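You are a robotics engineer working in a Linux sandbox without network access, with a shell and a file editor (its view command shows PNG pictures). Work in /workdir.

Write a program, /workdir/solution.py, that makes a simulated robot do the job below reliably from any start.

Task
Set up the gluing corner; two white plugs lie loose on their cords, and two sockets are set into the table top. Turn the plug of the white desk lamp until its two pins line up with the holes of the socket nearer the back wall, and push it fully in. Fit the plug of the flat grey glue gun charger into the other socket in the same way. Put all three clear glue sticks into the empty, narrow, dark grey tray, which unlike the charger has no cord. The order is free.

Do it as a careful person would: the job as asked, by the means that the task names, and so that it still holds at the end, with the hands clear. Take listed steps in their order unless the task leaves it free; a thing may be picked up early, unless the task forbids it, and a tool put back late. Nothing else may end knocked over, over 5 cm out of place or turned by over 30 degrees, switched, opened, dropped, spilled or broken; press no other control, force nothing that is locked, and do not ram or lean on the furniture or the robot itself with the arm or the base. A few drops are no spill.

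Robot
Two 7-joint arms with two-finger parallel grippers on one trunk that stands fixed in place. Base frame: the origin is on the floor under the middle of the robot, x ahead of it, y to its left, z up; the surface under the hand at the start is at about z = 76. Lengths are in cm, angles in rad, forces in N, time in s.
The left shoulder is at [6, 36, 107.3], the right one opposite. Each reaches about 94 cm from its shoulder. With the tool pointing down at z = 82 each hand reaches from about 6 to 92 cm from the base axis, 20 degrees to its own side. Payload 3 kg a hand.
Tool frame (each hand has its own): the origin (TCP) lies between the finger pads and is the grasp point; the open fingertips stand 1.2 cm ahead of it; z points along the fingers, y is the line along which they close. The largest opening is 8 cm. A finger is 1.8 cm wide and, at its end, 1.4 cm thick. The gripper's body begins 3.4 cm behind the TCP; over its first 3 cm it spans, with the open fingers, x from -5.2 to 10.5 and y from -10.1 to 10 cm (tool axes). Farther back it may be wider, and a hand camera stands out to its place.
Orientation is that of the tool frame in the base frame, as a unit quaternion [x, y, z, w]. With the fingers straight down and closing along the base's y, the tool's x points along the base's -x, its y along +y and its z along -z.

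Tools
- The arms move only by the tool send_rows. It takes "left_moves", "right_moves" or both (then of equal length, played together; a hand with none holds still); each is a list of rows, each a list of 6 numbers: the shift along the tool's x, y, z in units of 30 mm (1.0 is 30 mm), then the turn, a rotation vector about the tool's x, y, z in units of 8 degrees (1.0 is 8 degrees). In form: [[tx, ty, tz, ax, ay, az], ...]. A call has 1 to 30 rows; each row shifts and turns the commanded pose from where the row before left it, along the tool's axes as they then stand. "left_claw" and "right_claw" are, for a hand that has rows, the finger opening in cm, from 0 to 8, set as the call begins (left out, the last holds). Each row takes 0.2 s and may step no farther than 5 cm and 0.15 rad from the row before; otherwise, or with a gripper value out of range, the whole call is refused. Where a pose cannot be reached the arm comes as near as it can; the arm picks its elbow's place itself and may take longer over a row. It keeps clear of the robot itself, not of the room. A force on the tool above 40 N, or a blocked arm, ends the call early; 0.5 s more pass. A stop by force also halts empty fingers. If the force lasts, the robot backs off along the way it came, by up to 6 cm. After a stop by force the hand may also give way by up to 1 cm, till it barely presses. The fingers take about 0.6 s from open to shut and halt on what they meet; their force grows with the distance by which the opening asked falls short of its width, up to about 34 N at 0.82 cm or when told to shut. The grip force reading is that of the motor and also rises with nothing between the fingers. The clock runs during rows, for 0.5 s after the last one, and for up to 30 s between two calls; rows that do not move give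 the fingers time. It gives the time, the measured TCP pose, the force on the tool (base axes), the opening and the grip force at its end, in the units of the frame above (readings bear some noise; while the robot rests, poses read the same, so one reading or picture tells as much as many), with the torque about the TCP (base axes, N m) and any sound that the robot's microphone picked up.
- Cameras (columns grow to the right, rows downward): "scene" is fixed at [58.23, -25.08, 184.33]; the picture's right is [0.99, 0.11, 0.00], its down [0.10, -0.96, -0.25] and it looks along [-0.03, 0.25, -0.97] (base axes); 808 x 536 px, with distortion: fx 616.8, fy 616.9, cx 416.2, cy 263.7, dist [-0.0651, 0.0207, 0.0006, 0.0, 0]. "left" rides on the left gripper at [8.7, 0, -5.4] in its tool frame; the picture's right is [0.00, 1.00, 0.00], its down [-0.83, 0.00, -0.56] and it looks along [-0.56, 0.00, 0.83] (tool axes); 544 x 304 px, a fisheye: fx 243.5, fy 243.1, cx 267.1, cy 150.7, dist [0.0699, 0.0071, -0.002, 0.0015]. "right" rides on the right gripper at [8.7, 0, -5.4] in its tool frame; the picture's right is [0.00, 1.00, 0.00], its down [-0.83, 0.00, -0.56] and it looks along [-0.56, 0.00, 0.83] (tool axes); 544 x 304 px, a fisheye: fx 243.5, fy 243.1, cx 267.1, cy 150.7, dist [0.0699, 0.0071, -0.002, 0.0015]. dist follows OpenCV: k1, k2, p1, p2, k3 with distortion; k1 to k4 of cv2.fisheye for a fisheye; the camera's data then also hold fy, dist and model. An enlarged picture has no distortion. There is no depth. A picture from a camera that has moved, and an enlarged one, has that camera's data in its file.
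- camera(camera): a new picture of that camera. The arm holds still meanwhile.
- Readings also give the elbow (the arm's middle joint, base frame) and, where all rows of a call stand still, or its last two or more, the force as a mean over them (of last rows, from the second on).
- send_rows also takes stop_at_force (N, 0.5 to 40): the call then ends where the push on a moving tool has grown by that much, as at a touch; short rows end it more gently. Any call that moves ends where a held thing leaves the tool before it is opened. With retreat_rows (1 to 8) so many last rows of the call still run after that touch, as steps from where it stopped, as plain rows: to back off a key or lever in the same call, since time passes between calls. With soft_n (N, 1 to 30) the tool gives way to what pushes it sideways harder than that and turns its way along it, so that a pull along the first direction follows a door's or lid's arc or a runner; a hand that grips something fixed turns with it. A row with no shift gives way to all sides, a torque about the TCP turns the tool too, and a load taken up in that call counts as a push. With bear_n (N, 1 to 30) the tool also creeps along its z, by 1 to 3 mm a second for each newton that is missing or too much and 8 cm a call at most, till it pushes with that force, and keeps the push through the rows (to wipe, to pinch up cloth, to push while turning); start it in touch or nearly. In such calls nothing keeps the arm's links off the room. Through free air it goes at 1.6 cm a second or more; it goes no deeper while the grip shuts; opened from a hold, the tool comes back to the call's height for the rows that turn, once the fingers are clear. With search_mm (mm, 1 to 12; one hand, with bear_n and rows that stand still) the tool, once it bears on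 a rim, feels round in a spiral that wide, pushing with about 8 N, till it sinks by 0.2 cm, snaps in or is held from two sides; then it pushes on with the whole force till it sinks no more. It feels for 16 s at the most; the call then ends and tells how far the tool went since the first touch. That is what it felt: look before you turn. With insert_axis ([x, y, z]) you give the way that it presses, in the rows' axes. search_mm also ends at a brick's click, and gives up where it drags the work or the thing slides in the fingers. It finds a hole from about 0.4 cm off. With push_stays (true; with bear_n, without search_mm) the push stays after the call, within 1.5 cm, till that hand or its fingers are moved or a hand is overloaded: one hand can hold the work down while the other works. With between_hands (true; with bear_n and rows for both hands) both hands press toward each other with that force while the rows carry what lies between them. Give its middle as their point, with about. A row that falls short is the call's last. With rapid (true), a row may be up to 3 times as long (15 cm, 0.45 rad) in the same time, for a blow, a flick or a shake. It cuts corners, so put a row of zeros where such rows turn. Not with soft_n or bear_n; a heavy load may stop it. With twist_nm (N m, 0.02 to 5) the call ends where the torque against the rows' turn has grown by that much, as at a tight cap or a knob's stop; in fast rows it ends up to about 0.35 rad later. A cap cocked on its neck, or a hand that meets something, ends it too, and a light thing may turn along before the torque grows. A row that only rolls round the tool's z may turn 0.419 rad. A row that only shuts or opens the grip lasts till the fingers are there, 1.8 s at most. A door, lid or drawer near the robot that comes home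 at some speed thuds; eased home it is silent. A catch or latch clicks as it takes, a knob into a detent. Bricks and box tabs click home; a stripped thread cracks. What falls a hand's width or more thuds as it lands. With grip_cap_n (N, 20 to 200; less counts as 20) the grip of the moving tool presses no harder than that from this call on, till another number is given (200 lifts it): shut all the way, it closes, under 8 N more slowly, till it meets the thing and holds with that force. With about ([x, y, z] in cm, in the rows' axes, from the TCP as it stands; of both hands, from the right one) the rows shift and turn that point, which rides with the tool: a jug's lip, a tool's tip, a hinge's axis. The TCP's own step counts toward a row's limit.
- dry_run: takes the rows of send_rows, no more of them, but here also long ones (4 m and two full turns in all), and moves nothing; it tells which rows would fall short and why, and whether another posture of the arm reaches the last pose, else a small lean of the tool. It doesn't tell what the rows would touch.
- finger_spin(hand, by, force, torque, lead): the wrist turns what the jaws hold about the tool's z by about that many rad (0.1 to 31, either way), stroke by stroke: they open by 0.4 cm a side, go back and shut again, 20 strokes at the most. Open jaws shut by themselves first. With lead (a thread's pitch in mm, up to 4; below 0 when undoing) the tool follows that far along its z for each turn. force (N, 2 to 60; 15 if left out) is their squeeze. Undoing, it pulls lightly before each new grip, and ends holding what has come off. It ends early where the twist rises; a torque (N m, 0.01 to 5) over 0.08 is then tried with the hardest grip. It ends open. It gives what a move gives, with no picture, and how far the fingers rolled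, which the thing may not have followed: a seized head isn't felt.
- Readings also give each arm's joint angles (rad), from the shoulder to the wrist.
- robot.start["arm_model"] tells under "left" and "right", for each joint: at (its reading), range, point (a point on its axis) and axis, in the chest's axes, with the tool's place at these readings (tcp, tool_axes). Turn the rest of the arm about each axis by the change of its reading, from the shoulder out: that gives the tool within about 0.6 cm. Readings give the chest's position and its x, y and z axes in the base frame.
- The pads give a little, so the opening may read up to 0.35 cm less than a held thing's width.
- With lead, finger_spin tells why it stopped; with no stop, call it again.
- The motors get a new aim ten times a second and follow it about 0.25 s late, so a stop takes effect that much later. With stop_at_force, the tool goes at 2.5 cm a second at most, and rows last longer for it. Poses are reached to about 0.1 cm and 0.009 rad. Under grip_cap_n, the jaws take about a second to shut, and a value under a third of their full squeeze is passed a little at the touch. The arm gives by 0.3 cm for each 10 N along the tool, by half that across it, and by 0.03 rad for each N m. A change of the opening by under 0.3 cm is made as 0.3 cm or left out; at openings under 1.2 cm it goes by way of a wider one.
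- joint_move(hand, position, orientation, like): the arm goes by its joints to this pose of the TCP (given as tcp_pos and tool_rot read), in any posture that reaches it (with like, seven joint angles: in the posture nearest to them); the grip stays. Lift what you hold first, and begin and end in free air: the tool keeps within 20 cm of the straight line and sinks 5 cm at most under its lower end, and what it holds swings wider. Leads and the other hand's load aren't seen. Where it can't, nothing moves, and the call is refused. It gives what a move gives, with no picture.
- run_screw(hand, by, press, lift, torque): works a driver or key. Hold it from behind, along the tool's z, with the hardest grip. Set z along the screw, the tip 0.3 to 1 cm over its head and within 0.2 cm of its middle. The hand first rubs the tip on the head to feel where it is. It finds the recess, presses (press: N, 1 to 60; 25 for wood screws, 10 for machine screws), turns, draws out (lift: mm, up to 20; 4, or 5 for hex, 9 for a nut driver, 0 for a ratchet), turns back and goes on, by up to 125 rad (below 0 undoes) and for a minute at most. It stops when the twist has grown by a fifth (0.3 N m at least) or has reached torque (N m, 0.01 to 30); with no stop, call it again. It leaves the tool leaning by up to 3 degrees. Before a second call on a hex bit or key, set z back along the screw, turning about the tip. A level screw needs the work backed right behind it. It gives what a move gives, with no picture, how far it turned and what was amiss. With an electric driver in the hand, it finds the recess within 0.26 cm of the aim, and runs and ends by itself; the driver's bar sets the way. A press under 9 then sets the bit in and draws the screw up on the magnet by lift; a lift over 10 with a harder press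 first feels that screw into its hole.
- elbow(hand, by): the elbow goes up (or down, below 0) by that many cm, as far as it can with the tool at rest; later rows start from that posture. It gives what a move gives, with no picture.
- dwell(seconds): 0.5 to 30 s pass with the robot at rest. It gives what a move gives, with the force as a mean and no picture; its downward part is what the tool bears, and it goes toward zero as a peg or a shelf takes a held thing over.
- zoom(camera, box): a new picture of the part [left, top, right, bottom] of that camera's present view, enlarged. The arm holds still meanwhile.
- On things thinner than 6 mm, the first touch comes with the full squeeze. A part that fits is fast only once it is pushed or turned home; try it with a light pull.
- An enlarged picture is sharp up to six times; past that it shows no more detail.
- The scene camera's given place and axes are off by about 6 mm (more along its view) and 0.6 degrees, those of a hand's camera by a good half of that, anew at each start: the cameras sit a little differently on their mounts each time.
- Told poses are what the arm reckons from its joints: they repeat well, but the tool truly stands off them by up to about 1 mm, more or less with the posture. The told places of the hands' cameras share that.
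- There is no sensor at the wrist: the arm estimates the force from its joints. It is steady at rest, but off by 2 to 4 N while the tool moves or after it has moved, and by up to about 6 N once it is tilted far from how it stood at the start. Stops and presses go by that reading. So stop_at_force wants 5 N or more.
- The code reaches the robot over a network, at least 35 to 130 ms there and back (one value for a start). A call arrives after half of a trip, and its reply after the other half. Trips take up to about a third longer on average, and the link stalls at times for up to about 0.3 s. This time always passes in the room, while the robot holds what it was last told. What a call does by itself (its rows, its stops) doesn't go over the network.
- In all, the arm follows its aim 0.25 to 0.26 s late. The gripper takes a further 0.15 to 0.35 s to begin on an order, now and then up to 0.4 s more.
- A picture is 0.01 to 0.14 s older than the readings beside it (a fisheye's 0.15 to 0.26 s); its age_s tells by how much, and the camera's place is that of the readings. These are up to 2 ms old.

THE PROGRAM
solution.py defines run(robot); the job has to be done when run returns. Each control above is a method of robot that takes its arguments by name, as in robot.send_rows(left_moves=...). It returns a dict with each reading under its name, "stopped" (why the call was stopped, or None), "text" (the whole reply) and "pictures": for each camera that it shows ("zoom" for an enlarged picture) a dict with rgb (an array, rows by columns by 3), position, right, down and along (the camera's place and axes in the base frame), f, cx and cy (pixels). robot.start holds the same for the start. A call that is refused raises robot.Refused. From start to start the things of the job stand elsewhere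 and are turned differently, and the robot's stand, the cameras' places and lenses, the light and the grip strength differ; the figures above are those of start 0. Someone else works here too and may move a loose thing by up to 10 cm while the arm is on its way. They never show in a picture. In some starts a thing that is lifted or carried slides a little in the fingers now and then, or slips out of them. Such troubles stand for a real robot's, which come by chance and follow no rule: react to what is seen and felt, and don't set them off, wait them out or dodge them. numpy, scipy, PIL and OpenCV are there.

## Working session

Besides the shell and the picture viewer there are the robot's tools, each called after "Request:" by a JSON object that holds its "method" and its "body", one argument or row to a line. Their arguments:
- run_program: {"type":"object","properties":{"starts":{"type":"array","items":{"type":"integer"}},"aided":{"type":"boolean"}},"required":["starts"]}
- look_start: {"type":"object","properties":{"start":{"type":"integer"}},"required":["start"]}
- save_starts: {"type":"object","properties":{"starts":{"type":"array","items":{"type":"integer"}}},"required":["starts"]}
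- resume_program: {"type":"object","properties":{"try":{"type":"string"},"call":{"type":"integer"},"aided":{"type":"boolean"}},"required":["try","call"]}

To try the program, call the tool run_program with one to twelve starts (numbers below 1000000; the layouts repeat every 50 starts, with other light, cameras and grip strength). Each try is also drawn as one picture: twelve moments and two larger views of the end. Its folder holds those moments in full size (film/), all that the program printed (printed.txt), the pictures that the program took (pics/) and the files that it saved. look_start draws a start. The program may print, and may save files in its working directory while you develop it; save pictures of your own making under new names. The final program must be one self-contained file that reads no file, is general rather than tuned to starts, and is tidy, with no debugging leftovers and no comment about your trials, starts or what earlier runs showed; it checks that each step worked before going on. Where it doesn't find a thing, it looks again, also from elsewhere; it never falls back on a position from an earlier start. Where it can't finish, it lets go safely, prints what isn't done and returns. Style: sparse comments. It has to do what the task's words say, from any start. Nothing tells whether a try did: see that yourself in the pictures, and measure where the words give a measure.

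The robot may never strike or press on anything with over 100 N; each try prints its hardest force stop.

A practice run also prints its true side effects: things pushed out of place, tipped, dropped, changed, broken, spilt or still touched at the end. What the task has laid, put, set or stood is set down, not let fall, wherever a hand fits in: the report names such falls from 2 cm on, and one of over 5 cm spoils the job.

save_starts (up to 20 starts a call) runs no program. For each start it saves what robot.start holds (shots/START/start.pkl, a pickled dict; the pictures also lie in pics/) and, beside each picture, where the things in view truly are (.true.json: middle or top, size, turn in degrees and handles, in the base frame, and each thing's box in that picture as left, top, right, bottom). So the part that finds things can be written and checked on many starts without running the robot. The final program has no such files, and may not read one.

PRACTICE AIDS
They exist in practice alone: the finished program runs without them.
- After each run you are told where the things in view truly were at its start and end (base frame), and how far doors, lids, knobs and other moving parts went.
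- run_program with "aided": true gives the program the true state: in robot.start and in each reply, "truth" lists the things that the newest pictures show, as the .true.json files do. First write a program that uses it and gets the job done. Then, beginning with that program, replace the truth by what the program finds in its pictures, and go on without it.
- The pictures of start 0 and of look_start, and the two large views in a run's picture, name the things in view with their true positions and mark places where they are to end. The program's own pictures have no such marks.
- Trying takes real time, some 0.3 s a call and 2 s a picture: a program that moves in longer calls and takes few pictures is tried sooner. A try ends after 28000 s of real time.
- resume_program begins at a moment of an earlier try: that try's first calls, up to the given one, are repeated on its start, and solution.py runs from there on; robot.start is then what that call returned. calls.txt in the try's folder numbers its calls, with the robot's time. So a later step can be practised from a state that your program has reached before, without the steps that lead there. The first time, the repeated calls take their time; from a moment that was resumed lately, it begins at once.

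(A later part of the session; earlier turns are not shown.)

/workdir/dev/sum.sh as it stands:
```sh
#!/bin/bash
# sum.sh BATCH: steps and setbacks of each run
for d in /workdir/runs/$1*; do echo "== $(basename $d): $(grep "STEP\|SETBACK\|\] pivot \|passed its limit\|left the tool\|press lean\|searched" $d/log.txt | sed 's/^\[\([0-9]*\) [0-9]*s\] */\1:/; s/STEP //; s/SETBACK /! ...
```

```bash
cd /workdir && bash dev/sum.sh 052 2>&1 | head -120
```

```text
== 052_start601: 20:sticks 67:lamp 89:lamp 119:lamp 215:press 244:charger 
== 052_start602: 19:sticks 69:lamp 89:lamp 112:lamp 135:charger 171:lamp 181:!the plug is not squarely in the fingers 192:lamp 204:!the plug is not squarely in the fingers 205:SLIP 223:searched (-62 8) False 228:searched (-62 40) False 234:searched (-38 40) False 243:searched (-38 8) False 248:searched (-14 10) False 
Not done: the lamp's plug is not in its socket
== 052_start603: 18:sticks 68:sticks 70:!the glue stick is not where it was 80:lamp 116:charger 
== 052_start604: 19:sticks 69:lamp 96:press 119:charger 
== 052_start607: 20:sticks 71:charger 130:lamp 138:pivot 145:!the thing cannot be carried there in this grasp 163:lamp 191:press 
== 052_start608: 19:sticks 69:charger 96:press 120:lamp 
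== 052_start610: 21:sticks 35:!the glue stick is not where it was 50:lamp 76:press 103:charger 143:sticks 
== 052_start611: 18:sticks 68:lamp 88:lamp 132:press 159:charger 
== 052_start612: 18:sticks 70:lamp 98:press 122:charger 
== 052_start638: 14:sticks 59:charger 93:lamp 119:press 
```

```bash
cd /workdir && cat src/j_job.py
```

```text
# ---------------------------------------------------------------- the job

AT_EDGE = np.array([-5.0, 0, -0.55])
LOOKOUTS = [(-62, 8), (-62, 40), (-38, 40), (-38, 8), (-14, 10)]
STICK_COUNT = 3
EASY_REACH = 79.0


def difference(a, b):
    return norm(a.centre - b.centre), norm(rotvec(a.frame.T @ b.frame))


def roll_of(plug):
    """How far a plug is rolled about its cord."""
    return np.arctan2(-plug.frame[2, 0], plug.frame[2, 2])


def righted(plug, most=None):
    """The plug rolled back toward upright, by default only if its roll is too small to be measured."""
    roll = roll_of(plug)
    most = max(0.3 - abs(roll), 0) if most is None else most
    return Pose(plug.centre, plug.frame @ rot([0, -np.clip(roll, -most, most), 0]), plug.score)


class Load:
    """A thing in a hand: its pose in the tool frame, and where it was picked up."""

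    def __init__(self, plan, held, blocks):
        self.arm, self.handling, self.held, self.blocks = plan.arm, plan.handling, held, blocks
        self.origin, self.left_at, self.wrist = self.pose, None, self.arm.joints[6]

    @property
    def pose(self):
        return self.arm.pose.carrying(self.held)

    def tool_at(self, pose):
        return pose.carrying(self.held.inverse())

    def lift(self):
        if not self.arm.go(self.arm.pose.centre + 2.5 * UP, pace=0.3, stop_at_force=30):
            raise Setback("the thing is stuck")

    def route(self, goals):
        goal, path = plan_carry(self.arm, self.blocks, self.handling, self.held.inverse(), goals)
        if not goal:
            raise Setback("the thing cannot be carried there in this grasp")
        return goal, path

    def carry(self, path, height, shift=(0, 0, 0)):
        """Follows a planned path, but ends above its goal, and shifted if there is room for that."""
        arm, paths = self.arm, np.array([path, path])
        paths[:, -1, :3] += height * UP + np.outer([1, 0], shift)
        paths[:, -2, :2], paths[:, -2, 2] = paths[:, -1, :2], paths[:, -2:, 2].max(1)
        (cost,), _ = play(arm.chain, arm.joints[None], paths[:1], self.blocks, arm.gap)
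        if not arm.follow(paths[int(cost >= BLOCKED)], pace=0.6):
            slipped = "left the tool" in str(arm.rig.state["stopped"])
            raise Slip("the thing slipped out") if slipped else Setback("the thing was held back")


class Job:
    def __init__(self, robot):
        self.rig = Rig(robot)
        self.scene = self.load = None
        self.stowed, self.failures, self.fetches = 0, collections.Counter(), collections.Counter()
        self.handlings = {name: copy.deepcopy(PLUG) for name in PLUGS}

    # -- getting about

    def travel(self, arm, target, claw=None, without=()):
        gap = arm.gap if claw is None else claw
        costs, _, paths = plan_travel(arm, self.scene.blocks(*without), waypoint(target.centre, target.frame)[None], gap)
        note("travel", arm.name, target.centre, costs[0])  # dbg
        if costs[0] >= BLOCKED:
            raise Setback("there is no clear way for the arm")
        if not arm.follow(paths[0], claw):
            raise Setback("the arm met something on its way")

    def park(self, arm, again=True):
        """Takes an arm to a place where it hides little from the overhead camera."""
        spots = [(40, 48, 106), (30, 56, 106), (42, 34, 108), (24, 62, 104), (48, 58, 108), (32, 40, 108)]
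        targets = np.array([(x, arm.side * y, z, 0, 0, np.pi + arm.side * 0.26) for x, y, z in spots])
        costs, joints, paths = plan_travel(arm, self.scene.blocks(), targets, arm.gap)
        centres, radii = arm.chain.links(joints)
        centres = np.concatenate([centres, targets[:, None, :3] + 6 * UP], 1)
        eye = self.rig.overhead.wide.position
        rays = unit(self.scene.area() - eye)
        offside = norm(np.cross((centres - eye)[:, :, None], rays))
        hidden = (offside < np.r_[radii + 1, 11][:, None]).any(1).mean(1)
        best = (costs + 60 * hidden + 0.1 * np.arange(len(spots))).argmin()
        if costs[best] > 5 or hidden[best] > 0.02: note("park", arm.name, best, costs, hidden)  # dbg
        if norm(targets[best, :3] - arm.pose.centre) > 1.5 and (costs[best] >= BLOCKED or not arm.follow(paths[best])):
            if again:
                arm.unwind()
                self.park(arm, False)

    def settle(self, arm, target):
        for _ in range(2):
            if norm(arm.pose.centre - target.centre) > 0.08 or difference(arm.pose, target)[1] > 0.015:
                arm.go(target.centre, target.frame, pace=0.5)

    # -- looking

    def find_table(self):
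        camera = self.rig.overhead
        for attempt in range(3):
            for guess in table_candidates([camera.picture()])[:1 + attempt]:
                view = camera.zoom(guess.world([-SOCKET_SPACING / 2, 0, 0]), 17)
                far, near = (fit_socket(view, socket, 1.2) for socket in Scene(guess).sockets.values())
                note("table", guess.score, far.score, near.score)  # dbg
                if min(far.score, near.score) > 0.25 and far.score + near.score > 0.85:
                    self.scene = Scene(Pose(far.centre, yawed(bearing(far.centre - near.centre))))
                    return
            for arm in self.rig.arms:
                arm.go([38 - 4 * attempt, arm.side * (46 + 8 * attempt), 108])
        raise Setback("the sockets cannot be seen")

    def measure_sockets(self):
        """Places the sockets by the hand camera, and corrects the overhead camera by them."""
        arm, scene = self.rig.arms[0], self.scene
        middle = scene.table.world([-SOCKET_SPACING / 2, 0, 0])
        out = bearing(middle - arm.chain.shoulder)
        self.travel(arm, Pose(middle - 9 * heading(out) + 18 * UP, tool_frame(out + np.pi, -0.35)), 6.0)
        arm.camera.calibrate()
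        found = [fit_socket(arm.camera.zoom(socket.centre, 8), socket, 3.0) for socket in scene.sockets.values()]
        note("sockets", [s.score for s in found])  # dbg
        check("socket", found[0].centre), check("socket", found[1].centre)  # dbg
        if min(socket.score for socket in found) < 0.3:
            return
        camera = self.rig.overhead
        seen = camera.present().project([socket.centre for socket in scene.sockets.values()])
        foot = np.r_[arm.camera.present().position[:2], PLATE_Z]
        real = np.array([socket.centre - foot for socket in found])
        real = foot + real * SOCKET_SPACING / norm(real[0] - real[1])
        check("socket", real[0]), check("socket", real[1])  # dbg
        scale = np.array([0.6, 0.6, 1.0, 0.01, 0.01, 0.01])

        def misfit(x):
            view = camera.wide.corrected(*np.split(x * scale, 2))
            return np.r_[(view.project(real) - seen).ravel() * view.pixel(middle) / 0.1, x]

        camera.shift, camera.turn = np.split(optimize.least_squares(misfit, np.zeros(6)).x * scale, 2)
        frame = yawed(bearing(real[0] - real[1]))
        scene.place(Pose(real.mean(0) + frame[:, 0] * SOCKET_SPACING / 2, frame))
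        scene.read_lamp([arm.camera.picture()])

    def survey(self):
        for arm in self.rig.arms:
            self.park(arm)
        camera = self.rig.overhead
        views = Survey(camera, camera.tiles(self.scene.area(), 0.08))
        self.scene.read_lamp(views)
        self.scene.read_light(views[0])
        self.scene.read_boxes(views)
        self.scene.read_plugs(views)
        for name, plug in self.scene.plugs.items(): check(name + " plug", plug.world([0, 0, -0.95]), plug.frame)  # dbg
        self.scene.read_sticks(views, 0.8 * (self.stowed >= STICK_COUNT))
        dump("survey", views=list(views), scene=self.scene)  # dbg
        return views

    def missing(self):
        """The readers for what is still needed but has not been seen."""
        scene = self.scene
        if len(scene.plugs) < len(PLUGS):
            yield scene.read_plugs
        if self.stowed < STICK_COUNT and not scene.tray:
            yield scene.read_boxes
        if self.stowed < STICK_COUNT and not scene.sticks:
            yield functools.partial(scene.read_sticks, least=0)

    def search(self, lookout):
        """Looks for what is missing with the nearer hand's camera, above the fingers in its picture."""
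        spot, area = self.scene.table.world([*lookout, 0]), self.scene.area()
        arm, other = sorted(self.rig.arms, key=lambda arm: norm(spot - arm.chain.shoulder))
        out = bearing(spot - arm.chain.shoulder)
        self.park(other)
        self.travel(arm, Pose(spot - 6 * heading(out) + 26 * UP, tool_frame(out + np.pi)), 6.0)
        arm.camera.calibrate()
        views = Survey(arm.camera, arm.camera.tiles(area[norm(area - spot) < 18], 0.08))
        views[0].size = views[0].size * [1, 0.7]
        for read in self.missing():
            read(views)
        note("searched", lookout, list(self.missing()) == [])  # dbg
        dump("search", views=list(views), scene=self.scene)  # dbg

    def look_at_plug(self, arm, plug):
        arm.camera.calibrate()
        view = arm.camera.zoom(plug.centre, 6)
        dump("plug", view=view, plug=plug, scene=self.scene)  # dbg
        found = fit_plug(view, plug.centre, 1.6, self.scene, plug.yaw)
        note("plug seen", found.centre - plug.centre, found.score, np.degrees(found.tilt))  # dbg
        check("plug", found.world([0, 0, -0.95]), found.frame)  # dbg
        if found.score < 0.28:
            self.scene.mirages.append(plug.centre)
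            raise Setback("the plug is not where it was")
        return righted(found)

    def inspect(self, plug):
        """Looks at a plug from the side."""
        arm = self.rig.arms[0]
        out = (plug.centre - arm.chain.shoulder) * [1, 1, 0]
        back = unit(out) * max(norm(out) - EASY_REACH + 6, 6)
        self.travel(arm, Pose(plug.centre - back + 12 * UP, tool_frame(bearing(-out), -0.2)), 6.0)
        return self.look_at_plug(arm, plug)

    def look_at_held_plug(self, felt=None):
        arm, held = self.load.arm, self.load.held
        if not -0.5 < arm.gap - 2 * PLUG_HALF[np.abs(held.frame[1]).argmax()] < 0.3:
            raise Setback("the plug is not squarely in the fingers")
        view = arm.camera.zoom(self.load.pose.centre, 3.8)
        floor = float(self.scene.floor(self.load.pose.centre)) + 0.1
        dump("held", view=view, tool=arm.pose, held=held, floor=floor, gap=arm.gap, felt=felt)  # dbg
        self.load.held = fit_held_plug(view, arm.pose, held, floor, felt)
        note("held", self.load.held.centre, "was", held.centre, np.degrees(rotvec(self.load.held.frame @ held.frame.T)), self.load.held.score)  # dbg
        check("plug", self.load.pose.world([0, 0, -0.95]), self.load.pose.frame)  # dbg

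    def look_at_stick(self, arm, stick):
        arm.camera.calibrate()
        views = Survey(None, [arm.camera.zoom(stick.centre, 10)])
        dump("stick", view=views[0], stick=stick, scene=self.scene)  # dbg
        top = TopView(views, stick.centre, 0.0, (-11, 11), (-11, 11), 0.1)
        found = [other for other in self.scene.sticks_in(top, views, 3, [stick]) if segment_gap(other, stick) < 2]
        if not found:
            self.scene.mirages.append(stick.centre)
            raise Setback("the glue stick is not where it was")
        along = found[0].local(stick.centre)[0]
        if 0.7 < abs(along) < 2:
            found[0].centre = found[0].world([along / 2, 0, 0])
        check("stick", found[0].centre, found[0].frame)  # dbg
        return found[0]

    # -- handling

    def take(self, thing, choose, look, without=()):
        """Goes over a thing, looks at it again and grasps it; returns the plan, if there is one."""
        for looks in range(3):
            plan = choose(thing)
            if plan is None:
                return None
            arm, tool = plan.arm, thing.carrying(plan.grasp)
            tool.frame = yawed(plan.skew) @ tool.frame
            note("plan", arm.name, plan.cost, "grasp", plan.grasp.centre, np.degrees(np.arcsin(plan.grasp.frame[2, 0])), "skew", np.degrees(plan.skew), "goal", self.scene.table.local(plan.goal.centre), "turn", np.degrees(plan.goal.turn))  # dbg
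            shift, turn = difference(arm.pose, tool.raised(HOVER))
            if looks and shift < 3 and turn < 0.5:
                break
            for other in self.rig.arms:
                if other is not arm and other.pose.centre[2] < TABLE_Z + 27:
                    self.park(other)
            self.travel(arm, tool.raised(HOVER), max(plan.handling.opening, 5.8), without)
            if looks < 2:
                thing = look(arm, thing)
        arm.go(tool.centre + 3 * UP, tool.frame, plan.handling.opening, pace=0.5)
        reached = arm.go(tool.centre, tool.frame, pace=0.4, stop_at_force=12)
        if not reached and arm.pose.centre[2] > tool.centre[2] + 0.5:
            raise Setback("the fingers came down on something")
        arm.grip(0)
        self.load = Load(plan, arm.pose.inverse().carrying(tool.carrying(plan.grasp.inverse())),
                         self.scene.blocks(*without))
        return plan

    def let_go(self):
        load, self.load = self.load, None
        load.left_at = load.pose
        load.arm.grip(load.handling.release)
        load.arm.go(load.arm.pose.centre + HOVER * UP, pace=0.5)

    def set_down(self, goals):
        """Leaves the thing in hand on the table, at the best of some places."""
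        _, path = self.load.route(goals)
        self.load.carry(path, 2.5)
        self.load.arm.go(path[-1, :3], pace=0.3, stop_at_force=10)
        self.let_go()

    def put_back(self, goals=()):
        """Sets down what the hand holds, where it was picked up or at one of these places near there."""
        load, arm = self.load, self.load.arm
        arm.grip(0)
        if arm.gap < 0.25:
            return
        home = min(goals_at(load.pose, load.origin), key=lambda goal: abs(arm.joints[6] - load.wrist - goal.turn))
        least = min((goal.cost for goal in goals), default=0)
        goals = [Goal(goal, goal.cost - least, goal.turn + home.turn) for goal in goals]
        if goals or norm(load.pose.centre - home.centre) > 0.5:
            try:
                return self.set_down([*goals, Goal(home, 20, home.turn)])
            except Setback:
                arm.go(arm.pose.centre + (home.centre - load.pose.centre)[2] * UP, pace=0.3, stop_at_force=10)
        self.let_go()

    def recover(self):
        """Puts back what a hand still holds, and lifts the hands off the table."""
        if self.load:
            self.put_back()
        self.load = None
        for arm in self.rig.arms:
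            if arm.pose.centre[2] < TABLE_Z + 8:
                arm.go(arm.pose.centre + HOVER * UP, pace=0.5)

    # -- plugs

    def plug_goals(self, endings, plug):
        """The ways for a plug into its socket: upright, a little aslant, or pivoted at the plate's edge first."""
        outward, across, _ = self.scene.table.frame.T
        goals = []
        for ending in endings:
            seat, cost, turn = ending.seat, ending.cost, ending.turn - wrap(plug.yaw - ending.start.yaw)
< truncated lines 306-431 >
        load = self.load
        self.fetches[name] += not (plan and plan.goal.ending)
        if not plan:
            return self.draw_nearer(name, blocks)
        try:
            if plan.goal.ending:
                plan.grasp.score += 2
                self.plug_in(name, endings)
            else:
                load.lift()
                self.set_down([plan.goal])
        except Setback:
            if self.load and norm((load.origin.centre - load.arm.chain.shoulder)[:2]) > EASY_REACH + 5:
                self.put_back(self.handier_goals(load.arm, blocks, name, endings, load.origin))
            raise
        finally:
            scene.moved(name, load.pose if self.load else load.left_at)

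    def plug_in(self, name, endings):
        arm, load, socket = self.load.arm, self.load, self.scene.sockets[name]
        self.look_at_held_plug()
        if norm(load.held.centre) > 2.2:
            raise Setback("the fingers hold the plug too near its edge")
        load.lift()
        self.look_at_held_plug()
        for _ in range(6):
            goal, path = load.route(self.plug_goals(endings, load.pose))
            seat = goal.ending.seat
            endings = [Ending(seat, 0.0, seat, 0.0, DIRECT)]
            note("pivot" if goal.facing.any() else "seat", "tilt", np.degrees(goal.tilt), "via", self.scene.table.local(goal.via[:3])[:2], goal.via[2:])  # dbg
            if goal.facing.any():
                self.pivot(socket, goal, path)
            elif self.align(socket, goal, path) and self.insert(name, seat):
                return
            else:
                arm.go(arm.pose.centre + 3 * UP, pace=0.3)
                self.look_at_held_plug()
        raise Setback("the pins do not find the holes")

    def pivot(self, socket, goal, path):
        """Turns the plug in the fingers: the plate's edge holds its pins back while the hand moves over them."""
        load, arm = self.load, self.load.arm
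        load.carry(path, 2)
        self.look_at_held_plug()
        grasp, seat = load.held.inverse(), goal.ending.seat
        frames, costs = lean_costs(arm, load.blocks, seat.world([grasp.centre]), goal.facing)
        beyond = rot(0.25 * socket.frame[:, 1])
        shares = np.r_[0, np.linspace(0, 1, 7)][:, None]
        tools, plugs = (rot(shares * rotvec(beyond @ end @ start.T)) @ start
                        for start, end in ((arm.pose.frame, frames[costs.argmin()]), (load.pose.frame, seat.frame)))
        pins = socket.world(AT_EDGE + np.outer([0, 0.7, 0.85, 0.95, 0.95, 0.95, 0.95, 0.95], [1, 0, 0]))
        path = np.concatenate([[arm.point], waypoint(pins + plugs @ (grasp.centre - PIN_ENDS), tools)])
        path[:, 5] = np.unwrap(path[:, 5])
        arm.follow(path, pace=0.3)
        arm.nudge(np.zeros(3)); note("pivoted", arm.force, arm.pose.centre - path[-1, :3], "lean", np.degrees(np.arcsin(tools[[0, -1], 2, 0])), "rel", np.degrees(rotvec(tools[-1].T @ plugs[-1] @ load.held.frame.T)))  # dbg
        likely = tools[-1].T @ plugs[-1]
        load.held = Pose(-likely @ grasp.centre, likely)
        arm.go(arm.pose.centre - 1.0 * socket.frame[:, 0], pace=0.3)
        arm.go(arm.pose.centre + 3 * UP, pace=0.3)
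        self.look_at_held_plug(Pose(socket.world(AT_EDGE - [0.1, 0, 0]), socket.frame))

    def align(self, socket, goal, path):
        """Brings the pins just over the holes, as the hand camera sees both; False if the plug slipped too far."""
        load, arm = self.load, self.load.arm
        planned = load.tool_at(goal)
        lens = planned.world(arm.camera.place) - goal.centre
        ahead, lift = unit(planned.frame[:, 0] * [1, 1, 0]), 5.0
        shadow = max(dot(lens, ahead) + (2 - dot(lens, ahead)) * (lens[2] + lift + 1.2) / (lens[2] + z) for z in (-1.2, 1.2))
        load.carry(path, lift, -ahead * np.clip(shadow + 2.7, 0, 5))
        if planned.frame[2, 2] > -0.85:
            self.rig.call("elbow", hand=arm.name, by=20)
        view = arm.camera.zoom(socket.centre, 5.5)
        dump("socket", view=view, socket=socket)  # dbg
        found = fit_socket(view, socket, 0.8)
        note("socket seen", found.centre - socket.centre, np.degrees(rotvec(found.frame @ socket.frame.T))[2], found.score)  # dbg
        check("socket", found.centre)  # dbg
        goal.ending.seat.centre = (found if found.score > 0.3 else socket).world(SEATED)
        for height in (1.5, 0.5):
            self.look_at_held_plug()
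            target = load.tool_at(goal)
            if norm(rotvec(target.frame.T @ planned.frame)) > 0.14:
                return False
            target.frame = rot(rotvec(target.frame @ planned.frame.T) * [0.5, 0.5, 1]) @ planned.frame
            pins = goal.ending.seat.world(PIN_ENDS) + (PIN_LENGTH + height) * UP
            target.centre = pins - target.frame @ load.held.world(PIN_ENDS)
            arm.go(target.centre, target.frame, pace=0.4)
        self.settle(arm, target)
        return True

    def push(self, arm, rest, limit, line=UP):
        """Pushes down a line up to a force, giving way across it, and eases off again; True if something snapped in."""
        aim, give, side, snapped = arm.pose.centre[2], 1 / 60, np.zeros(3), False
        for _ in range(14):
            push = arm.force - rest
            if push[2] > (22 if snapped else limit):
                break
            before, side = side, push - line * push[2] / line[2]
            give *= 0.4 if dot(side, before) < -16 else 1
            step = np.clip((36 - push[2]) / 30, 0.1, 0.4)
            reply = arm.nudge(np.clip(give * side, -0.2, 0.2) - step * UP)
            aim, snapped = aim - step, snapped or "snap" in reply["text"]
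            note("push", arm.pose.centre[2], arm.force - rest, snapped)  # dbg
            if reply["stopped"]:
                return snapped
        arm.nudge((arm.pose.centre[2] - aim) * UP)
        note("eased", arm.pose.centre[2], arm.force - rest)  # dbg
        return snapped

    def insert(self, name, seat):
        """Feels the pins into the holes and pushes the plug home; False if the holes were missed."""
        scene, load, arm = self.scene, self.load, self.load.arm
        depth = lambda: seat.centre[2] + PIN_LENGTH - load.pose.centre[2]
        arm.nudge(np.zeros(3))
        rest = arm.force
        heard = arm.nudge(-1.6 * UP, stop_at_force=10)["text"]
        note("touch", depth(), arm.force - rest)  # dbg
        if depth() < -0.6:
            raise Setback("something lies on the socket")
        if depth() < 0.45:
            heard += arm.send(np.zeros((2, 6)), bear_n=12, search_mm=5, insert_axis=(-UP @ arm.pose.frame).tolist())["text"]
            note("search", depth(), arm.force - rest)  # dbg
        straight = abs(load.held.inverse().centre[1]) < 0.9
        snapped = self.push(arm, rest, 0 if depth() < 0.35 else 33 if straight else 14) or "snap" in heard
        self.look_at_held_plug()
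        reached = depth()
        note("end", reached, arm.force - rest, snapped)  # dbg
        if not snapped and reached < 0.5:
            return False
        self.let_go()
        if (not snapped or reached < PIN_LENGTH - 0.22) and not self.press(arm, name, seat, snapped):
            scene.moved(name, seat)
            self.free_cord(name, seat)
            if not self.press(arm, name, seat, snapped):
                raise Setback("the plug does not go fully in")
        scene.homes[name] = seat
        return True

    def press(self, arm, name, seat, snapped):
        """Pushes a plug that stands in its holes home with the shut fingertips; True if it got there."""
        top = seat.world(SEATED)
        tool, tip = plan_press(arm, self.scene.blocks(name + " plug"), top)
        if not tool:
            raise Setback("the top of the plug is out of reach")
        note("press lean", np.degrees(tool.tilt) - 180)  # dbg
        self.travel(arm, tool.raised(4), 0.0)
        self.settle(arm, tool.raised(PIN_LENGTH + 0.3))
        arm.nudge(np.zeros(3))
        rest = arm.force
        heard = arm.nudge(-(PIN_LENGTH + 0.3) * UP, stop_at_force=10)["text"]
        note("press touch", arm.pose.world(tip) - top, arm.force - rest)  # dbg
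        snapped = self.push(arm, rest, 33, arm.pose.world(tip) - self.scene.sockets[name].centre + 0.5 * UP) or snapped or "snap" in heard
        felt = arm.pose.world(tip)[2] - top[2]
        note("pressed", arm.pose.world(tip) - top, snapped)  # dbg
        arm.go(arm.pose.centre + 2 * UP, pace=0.5)
        arm.go(arm.pose.centre + 5 * UP, claw=PLUG.opening, pace=0.5)
        seen = fit_plugged(arm.camera.zoom(top, 5), self.scene.sockets[name])
        note("press seen", seen.centre - seat.centre, seen.score); check("plug", seen.world([0, 0, -0.95]), seen.frame)  # dbg
        low, high = sorted([felt, seen.centre[2] - seat.centre[2]])
        return seen.score > 0.25 and (low < 0.25 if snapped else low < 0.12 and high < 0.4)

    # -- glue sticks

    def tray_goals(self, stick):
        tray = self.scene.tray
        local = [0, (-0.7, 0.7, 0)[self.stowed % 3], -0.3 + 0.75 * (self.stowed > 0)]
        return [goal for turn in (0, np.pi) for goal in goals_at(stick, Pose(tray.world(local), tray.frame @ yawed(turn)))]

    def staging_goals(self, blocks, stick):
        """Bare places toward the tray, for a stick that cannot be brought into it in one grasp."""
        scene, goals = self.scene, []
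        for far, way, turn in itertools.product((7, 13, 22), np.arange(8) * np.pi / 4, (-0.6, 0, 0.6)):
            pose = Pose(stick.centre + far * heading(way), yawed(turn) @ stick.frame)
            line = pose.world(np.outer([-5, 0, 5], [1, 0, 0]))
            if scene.bare(line).all() and all(scene.vacant(blocks, point, 5.0) for point in line):
                goals.append(Goal(pose, 0.3 * norm(pose.centre - scene.tray.centre), turn))
        return goals

    def plan_stick(self, stick):
        scene, arms, goals = self.scene, self.rig.arms, self.tray_goals(stick)
        blocks, tray = scene.blocks("tray"), [Block(scene.tray, -TRAY_HALF, TRAY_HALF)]
        for staging in (False, True):
            goals = self.staging_goals(blocks + tray, stick) if staging else goals
            for handling, skews in ((STICK, [0]), (STICK_NARROW, [0]), (STICK_ASKEW, [-20, 20, -40, 40])):
                plan = goals and plan_move(arms, blocks, handling, stick, goals, np.radians(skews), container=tray)
                if plan:
                    return plan
        plan = plan_move(arms, blocks, STICK_NARROW, stick, self.tray_goals(stick))
        scene.mirages += [stick.centre] * (plan is None)
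        return plan

    def stow(self, stick):
        scene = self.scene
        plan = self.take(stick, self.plan_stick, self.look_at_stick, ("tray",))
        if not plan:
            raise Setback("no grasp was found")
        arm, load = plan.arm, self.load
        if not 0.25 < arm.gap < 1.0:
            raise Setback("the glue stick is not in the fingers")
        if flat_gap(scene.tray, TRAY_HALF, plan.goal.centre) > 0:
            return self.set_down([plan.goal])
        load.held.centre[1] = 0
        goal, path = load.route(self.tray_goals(load.pose))
        load.carry(path, 3.5)
        view = arm.camera.zoom(scene.tray.centre, 11)
        dump("tray", view=view, tray=scene.tray, tool=arm.pose, held=load.held, scene=scene)  # dbg
        tray = fit_tray(view, scene.tray, (4, 2))
        note("tray", tray.centre - scene.tray.centre, tray.score, arm.gap)  # dbg
        check("tray", tray.centre, tray.frame)  # dbg
        check("stick", load.pose.centre, load.pose.frame)  # dbg
        if tray.score < 0.5 or norm(tray.centre - scene.tray.centre) > 1.5:
            scene.tray = None
            raise Setback("the tray is not where it was")
        target = load.tool_at(tray.carrying(scene.tray.inverse().carrying(goal)))
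        scene.tray = tray
        self.settle(arm, target.raised(2.5))
        arm.go(target.centre, target.frame, pace=0.3, stop_at_force=10)
        self.let_go()
        dump("stowed", view=arm.camera.zoom(scene.tray.centre, 9), tray=tray, tool=arm.pose)  # dbg
        self.stowed += 1

    def stow_sticks(self):
        for stick in self.scene.sticks[:max(STICK_COUNT - self.stowed, 1)]:
            self.stow(stick)
            self.failures["sticks"] = 0

    # -- the whole job

    def hindrance(self, name):
        """How much the other plug, its cord and the charger are in this one's way."""
        scene, plug, socket = self.scene, self.scene.plugs[name], self.scene.sockets[name]
        if scene.seated(OTHER[name]):
            return 0.0
        crowded = scene.cord_gap(OTHER[name], np.array([socket.centre, plug.centre])) < 3.5
        covered = name == "lamp" and scene.charger_gap(np.array([socket.centre, *scene.cords[name]])) < 1
        return crowded @ [0.8, 0.3] + covered + 0.04 * scene.tangled(name) * norm(plug.centre - socket.centre)

    def steps(self):
        """What can be done next, each with its rank and name."""
        scene, steps = self.scene, []
        if scene.sticks and scene.tray and self.stowed < STICK_COUNT + 2:
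            steps.append((0.0, "sticks", self.stow_sticks))
        for k, name in enumerate(PLUGS):
            if name in scene.plugs and not scene.seated(name):
                steps.append((0.1 + 0.1 * k + self.hindrance(name), name, functools.partial(self.connect, name)))
        return [(rank + 0.6 * self.failures[name], name, act) for rank, name, act in steps if self.failures[name] < 6]

    def next_step(self):
        self.survey()
        for lookout in LOOKOUTS:
            if not self.steps() and any(self.missing()):
                with contextlib.suppress(Setback):
                    self.search(lookout)
        return min(self.steps(), default=None)

    def undone(self):
        left = [f"the {name}'s plug is not in its socket" for name in PLUGS
                if not (self.scene and self.scene.seated(name))]
        return left + ["not all glue sticks are in the tray"] * (self.stowed < STICK_COUNT)

    def work(self):
        self.find_table()
        self.measure_sockets()
        for _, name, act in itertools.islice(iter(self.next_step, None), 24):
            note("STEP", name)  # dbg
            try:
                act()
            except Setback as setback:
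                print(f"Setback ({name}): {setback}")
                note("SETBACK", setback)  # dbg
                self.failures[name] += setback.weight
                self.recover()
                if 3 <= self.failures[name] < 4:
                    for arm in self.rig.arms:
                        arm.unwind()
        dump("final", view=self.rig.overhead.zoom(self.scene.table.world([-20, 10, 0]), 26))  # dbg


def run(robot):
    job = Job(robot)
    try:
        job.work()
    except Setback as setback:
        print("Giving up:", setback)
        job.recover()
    for line in job.undone():
        print("Not done:", line)
```

```bash
cd /workdir && sed -n 300,435p src/j_job.py
```

```text
    def plug_goals(self, endings, plug):
        """The ways for a plug into its socket: upright, a little aslant, or pivoted at the plate's edge first."""
        outward, across, _ = self.scene.table.frame.T
        goals = []
        for ending in endings:
            seat, cost, turn = ending.seat, ending.cost, ending.turn - wrap(plug.yaw - ending.start.yaw)

            def pitched(pitch, pins):
                frame = rot(-across * pitch) @ seat.frame
                return Pose(pins - frame @ PIN_ENDS, frame)

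            edge = seat.centre - SEATED + self.scene.table.frame @ AT_EDGE
            goals += [Goal(pitched(pitch, seat.world(PIN_ENDS + short * UP)), cost + 20 * (abs(pitch) + short), turn, ending)
                      for pitch in (0, -0.09, 0.09) for short in (0, 0.6)]
            goals += [Goal(pitched(pitch, edge), cost + 5, turn, ending, facing)
                      for facing in (outward, -outward) for pitch in (0, 0.25, 0.5)]
        return goals

    def handier_goals(self, arm, blocks, name, endings, plug):
        """Places near a plug where it can be grasped squarely even after its cord has sprung back, or else nearer ones."""
        scene, cord, frame = self.scene, self.scene.cord(name), righted(plug, np.pi).frame
        shifts = [np.zeros(3)] + [far * heading(way) for far in (3, 6, 9, 12) for way in np.arange(8) * np.pi / 4]
        moves = np.array([shift + turn * UP for shift in shifts for turn in np.radians(np.arange(-90, 91, 30))
                          if scene.vacant(blocks, plug.centre + shift, 3.0)])
        if not len(moves):
            return []

        def standing(move, frame):
            return Pose(np.r_[plug.centre[:2] + move[:2], TABLE_Z + rest_height(frame)], yawed(move[2]) @ frame)

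        def cost_from(move):
            pose = standing(move, frame)
            return pairings(arm, blocks, PLUG, pose, self.plug_goals(endings, pose))[2].min(initial=np.inf)

        trail = cord.carry(moves)
        lasting = cord.ends(cord.release(trail[-1]))[:, 0] - cord.ends(cord.rest)[:, 0]
        efforts = norm(moves * [0.3, 0.3, 1]) + scene.upset(name, cord, trail) + 8 + 3 * self.fetches[name]
        efforts += 0.1 * (norm(plug.centre + moves - scene.sockets[name].centre) - 12)
        efforts += [4 * (name == "lamp") * scene.drag(name, standing(move, frame)) for move in moves]
        out = (plug.centre - arm.chain.shoulder)[:2]
        gains = norm(out) - np.maximum(norm(out + lasting[:, :2]), EASY_REACH)
        costs = {k: efforts[k] + 24 - 1.5 * gains[k] for k in np.argsort(efforts - 1.5 * gains)[:8] if gains[k] > 1.5}
        handy = ((k, cost_from(lasting[k])) for k in np.argsort(efforts))
        for k, cost in itertools.islice(((k, cost) for k, cost in handy if cost < BLOCKED), 24):
            costs[k] = efforts[k] + (cost + min(cost_from(moves[k]), cost + 16)) / 2
        frames = [frame] + [righted(plug, most).frame for most in (0, 0.5, 0.8, 1.1) if most + 0.15 < abs(roll_of(plug))]
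        return [Goal(standing(moves[k], frame), cost + 12 * abs(frame[2, 0]), moves[k, 2])
                for k, cost in costs.items() for frame in frames]

    def plan_plug(self, blocks, name, endings, plug):
        arms = self.rig.arms[:1]
        skews = np.radians([0, -11, 11, -22, 22])
        plan = plan_move(arms, blocks, self.handlings[name], plug, self.plug_goals(endings, plug), skews)
        if plan and plan.cost < 22:
            return plan
        goals = self.handier_goals(arms[0], blocks, name, endings, plug)
        handling = PLUG_FALLEN if abs(roll_of(plug)) > 0.45 else PLUG_CORNERS
        return goals and plan_move(arms, blocks, handling, plug, goals, limit=plan.cost if plan else BLOCKED) or plan

    def pull_cord(self, path, blocks, goals_for, heights):
        """Pinches a cord somewhere along a path, at the first of these heights where it runs, and pulls it to a goal."""
        arm, best = self.rig.arms[0], None
        for k in range(1, len(path) - 1):
            bit = Pose(path[k] + 1.5 * UP, yawed(bearing(path[k + 1] - path[k - 1])))
            goals = goals_for(k * CORD_STEP, bit)
            plan = goals and plan_move([arm], blocks, CORD, bit, goals, limit=best.cost if best else BLOCKED)
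            if plan:
                best, tool = plan, bit.carrying(plan.grasp)
        if not best:
            raise Setback("the cord cannot be reached")
        note("tug", self.scene.table.local(tool.centre), self.scene.table.local(best.goal.centre), best.cost, np.degrees(tool.tilt), np.degrees(best.goal.turn))  # dbg
        self.travel(arm, tool.raised(HOVER), CORD.opening)
        for height in heights:
            arm.grip(CORD.opening)
            arm.go(tool.centre + height * UP, pace=0.4, stop_at_force=10)
            arm.grip(0)
            arm.camera.picture(); note("pinch", height, arm.gap)  # dbg
            if arm.gap > 0.2:
                goal, way = plan_carry(arm, blocks, CORD, best.grasp, [best.goal])
                if goal:
                    arm.follow(way, pace=0.4, stop_at_force=12)
                arm.go(np.r_[arm.pose.centre[:2], CORD_Z + 0.5], pace=0.4, stop_at_force=10)
                arm.camera.picture(); note("tugged", arm.gap)  # dbg
                break
        arm.grip(CORD.release)
        arm.go(arm.pose.centre + HOVER * UP, pace=0.5)
        arm.camera.picture()  # dbg

    def draw_nearer(self, name, blocks):
        """Draws a plug that the fingers cannot take nearer by its cord."""
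        scene = self.scene
        path, outlet = scene.cords[name], scene.outlet(name)
        out = (scene.plugs[name].centre - self.rig.arms[0].chain.shoulder) * [1, 1, 0]
        shifts = [far * heading(way) for far in (4, 7, 10) for way in np.arange(16) * np.pi / 8]

        def goals_for(along, bit):
            slack = len(path) * CORD_STEP - along - 1.5
            return [Goal(Pose(bit.centre + shift, bit.frame), 12 + 0.4 * along + norm(out + shift) - norm(out), 0.0)
                    for shift in shifts if norm(out + shift) < norm(out) - 2
                    and scene.vacant(blocks, bit.centre + shift, 1.5)
                    and (outlet is None or norm(bit.centre + shift - outlet) < slack)]

        self.pull_cord(path[:-11], blocks, goals_for, (2.5, 0.8, -0.8))

    def free_cord(self, name, seat):
        """Draws a cord out from under its plug and lays it behind the plate, whose edge then holds it back."""
        path = self.scene.caught_strand(name, seat, self.survey())[:12]
        self.scene.plugs[name] = seat.raised(0.6)
        self.scene.jams.append((seat, self.scene.devices.get(name, seat).centre))
        bend, way = seat.world([0, -5, 0]), seat.frame @ unit([np.sign(seat.local(path[0])[0]), -0.35, 0])
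        note("strand", seat.local(path[::3])[:, :2])  # dbg
        if not self.scene.on_table(bend + CORD_LENGTH[name] * way, 0):
            raise Setback("the plug stands on its cord")

        def goals_for(along, bit):
            pivot = np.r_[bend[:2], bit.centre[2]]
            length, turn = norm(bit.centre - pivot), wrap(bearing(way) - bit.yaw)
            via = np.r_[(pivot + length * unit(way + unit(bit.centre - pivot)))[:2], 0, 0]
            return [Goal(Pose(pivot + length * way, yawed(share * turn) @ bit.frame), along + 2 - 2 * share,
                         share * turn, via=via) for share in (0, 0.5, 1)]

        self.pull_cord(path, self.scene.blocks("charger"), goals_for, (-0.2, -1.0))

    def connect(self, name):
        """Takes a plug to its socket and pushes it home, or else to a place from where that can be done."""
        scene, socket, own = self.scene, self.scene.sockets[name], [name + " plug"]
        if name == "charger" and scene.charger_gap(socket.centre) < 5:
            own.append("charger")
        blocks, endings = scene.blocks(*own), scene.endings(name, self.rig.arms[0].chain.shoulder)
        take = functools.partial(self.take, choose=functools.partial(self.plan_plug, blocks, name, endings),
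                                 look=self.look_at_plug, without=own)
        plan = take(righted(scene.plugs[name])) or take(self.inspect(scene.plugs[name]))
        load = self.load
        self.fetches[name] += not (plan and plan.goal.ending)
        if not plan:
            return self.draw_nearer(name, blocks)
```

```bash
cd /workdir && ls; cat dev/sl.sh; ls -d */052_start602* 2>/dev/null; bash dev/sl.sh 052_start602 | cut -c1-200 | tail -75
```

```text
dev
pics
runs
shots
solution.py
src
start0
#!/bin/bash
# sl.sh RUN : short log
f=$(ls -d /workdir/runs/$1*| head -1)/log.txt
grep "STEP\|SETBACK\|\] plan\|\] tug\|\] pinch\|TRUTH craft\|stopped\|leant\|\] pivoted\|\] pressed\|\] end \|plug seen${2:+\|$2}" $f | grep -v "stopped.*touch\|stopped.*stop_at" | sed 's/      TRUTH craft lamp plug/ T/; s/      TRUTH glue gun charger plug/ Tc/; s/stopped: stopped in//; s/(right hand): the force on the tool//; s/ [0-9]*s\]/]/; s/plan right/plan/' | cut -c1-120
runs/052_start602
[18]  T err [0.02 -0.17 0.11] z 78.10 yaw err 1.01 tilt 4.43 true 1
[19] STEP sticks
[19] plan left 1.32 grasp [0.00 0.00 1.27] 30.00 skew 0.00 goal [-54.43 22.71 -0.20] turn -42.00
[22] plan left 1.21 grasp [0.00 0.00 1.27] 30.00 skew 0.00 goal [-54.43 22.71 -0.20] turn -42.86
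[33] plan 1.41 grasp [0.00 0.00 1.27] 30.00 skew 0.00 goal [-56.55 22.05 0.55] turn -7.41
[36] plan 1.06 grasp [0.00 0.00 1.27] 30.00 skew 0.00 goal [-56.55 22.05 0.55] turn -7.41
[46] plan 1.14 grasp [0.00 0.00 1.27] 30.00 skew 0.00 goal [-55.65 22.55 0.55] turn -13.86
[48] plan 0.98 grasp [0.00 0.00 1.27] 30.00 skew 0.00 goal [-55.65 22.55 0.55] turn -13.86
[69]  T err [0.03 -0.17 0.11] z 78.10 yaw err 1.02 tilt 4.69 true 1
[69] STEP lamp
[69] plan 32.06 grasp [0.00 0.00 0.40] 42.00 skew 0.00 goal [-2.64 7.28 2.20] turn 0.00
[71] plug seen [-0.09 0.28 -0.11] 0.40 0.78
[71]  T err [-0.13 0.06 -0.00] z 78.10 yaw err -0.42 tilt 0.78 true 1
[71] plan 31.83 grasp [0.00 0.00 0.40] 42.00 skew 0.00 goal [-2.76 7.54 2.20] turn 0.00
[89]  T err [0.10 -0.19 0.05] z 78.10 yaw err -1.83 tilt 5.20 true 6
[89] STEP lamp
[89] plan 39.55 grasp [2.10 0.00 0.50] 32.00 skew 0.00 goal [-2.89 9.32 2.19] turn -60.00
[92] plug seen [-0.14 0.33 0.25] 0.42 4.35
[92]  T err [-0.10 0.12 0.29] z 78.10 yaw err -0.10 tilt 4.35 true 6
[92] plan 34.15 grasp [0.00 0.00 0.40] 42.00 skew 0.00 goal [-3.69 7.41 2.19] turn 30.00
[94] plug seen [0.04 0.18 -0.17] 0.38 8.58
[94]  T err [-0.10 0.36 0.13] z 78.10 yaw err -0.18 tilt 8.58 true 6
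[94] plan 34.26 grasp [0.00 0.00 0.40] 42.00 skew 0.00 goal [-3.67 7.59 2.17] turn -30.00
[112]  T err [0.07 -0.27 0.03] z 78.10 yaw err -1.66 tilt 6.84 true 9
[112] STEP lamp
[114] plug seen [0.19 0.16 0.06] 0.39 10.41
[114]  T err [0.22 -0.04 0.10] z 78.10 yaw err 0.05 tilt 10.41 true 9
[114] plan 43.03 grasp [2.03 0.54 0.50] 32.00 skew 0.00 goal [-3.64 9.28 2.15] turn -60.00
[117] plug seen [-0.42 0.14 -0.18] 0.43 9.68
[117]  T err [-0.24 0.08 -0.08] z 78.10 yaw err 0.43 tilt 9.68 true 9
[117] plan 24.71 grasp [0.00 0.00 0.40] 32.00 skew 0.00 goal [-4.08 9.37 2.16] turn -90.00
[135]  T err [0.08 -0.14 -0.04] z 77.80 yaw err 0.16 tilt 42.82 true 43
[135] STEP charger
[135] plan 1.49 grasp [0.00 0.00 0.70] 10.00 skew 0.00 goal [-19.50 0.00 1.20] turn -12.06
[137] plug seen [-0.04 0.07 0.20] 0.49 3.23
[137] plan 0.90 grasp [0.00 0.00 0.70] 10.00 skew 0.00 goal [-19.50 0.00 1.20] turn -12.30
[159] end 1.87 [5.53 0.87 4.35] True
[171]  T err [0.05 -0.13 -0.05] z 77.80 yaw err 0.81 tilt 42.69 true 43
[171] STEP lamp
[171] plan 12.70 grasp [0.00 0.00 0.70] 10.00 skew -22.00 goal [-6.39 -0.00 1.99] turn -92.68
[173] plug seen [-0.07 0.22 0.04] 0.46 39.30
[173]  T err [-0.01 0.04 -0.05] z 77.80 yaw err -0.63 tilt 39.30 true 43
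[173] plan 12.94 grasp [0.00 0.00 0.70] 0.00 skew -22.00 goal [-5.72 -0.00 2.26] turn -90.25
[181] SETBACK the plug is not squarely in the fingers
[191]  T err [-0.11 -0.65 0.20] z 78.10 yaw err -1.63 tilt 14.49 true 26
[192] STEP lamp
[192] plan 3.54 grasp [0.00 0.60 0.55] -30.00 skew 0.00 goal [0.00 0.00 1.20] turn -74.23
[194] plug seen [0.04 0.33 -0.36] 0.42 26.83
[194]  T err [-0.04 0.20 -0.09] z 78.10 yaw err 0.63 tilt 26.83 true 26
[194] plan 9.48 grasp [0.00 0.00 0.70] 18.00 skew -11.00 goal [-6.39 -0.00 1.99] turn 99.63
[196] plug seen [-0.14 -0.11 0.07] 0.41 24.47
[196]  T err [-0.16 0.03 -0.03] z 78.10 yaw err 0.66 tilt 24.47 true 26
[196] plan 9.32 grasp [0.00 0.00 0.70] 18.00 skew -11.00 goal [-6.39 -0.00 1.99] turn 99.04
[204] SETBACK the plug is not squarely in the fingers
[205]     row 12 (right hand): the held thing left the tool; the commanded pose is now the measured one
```

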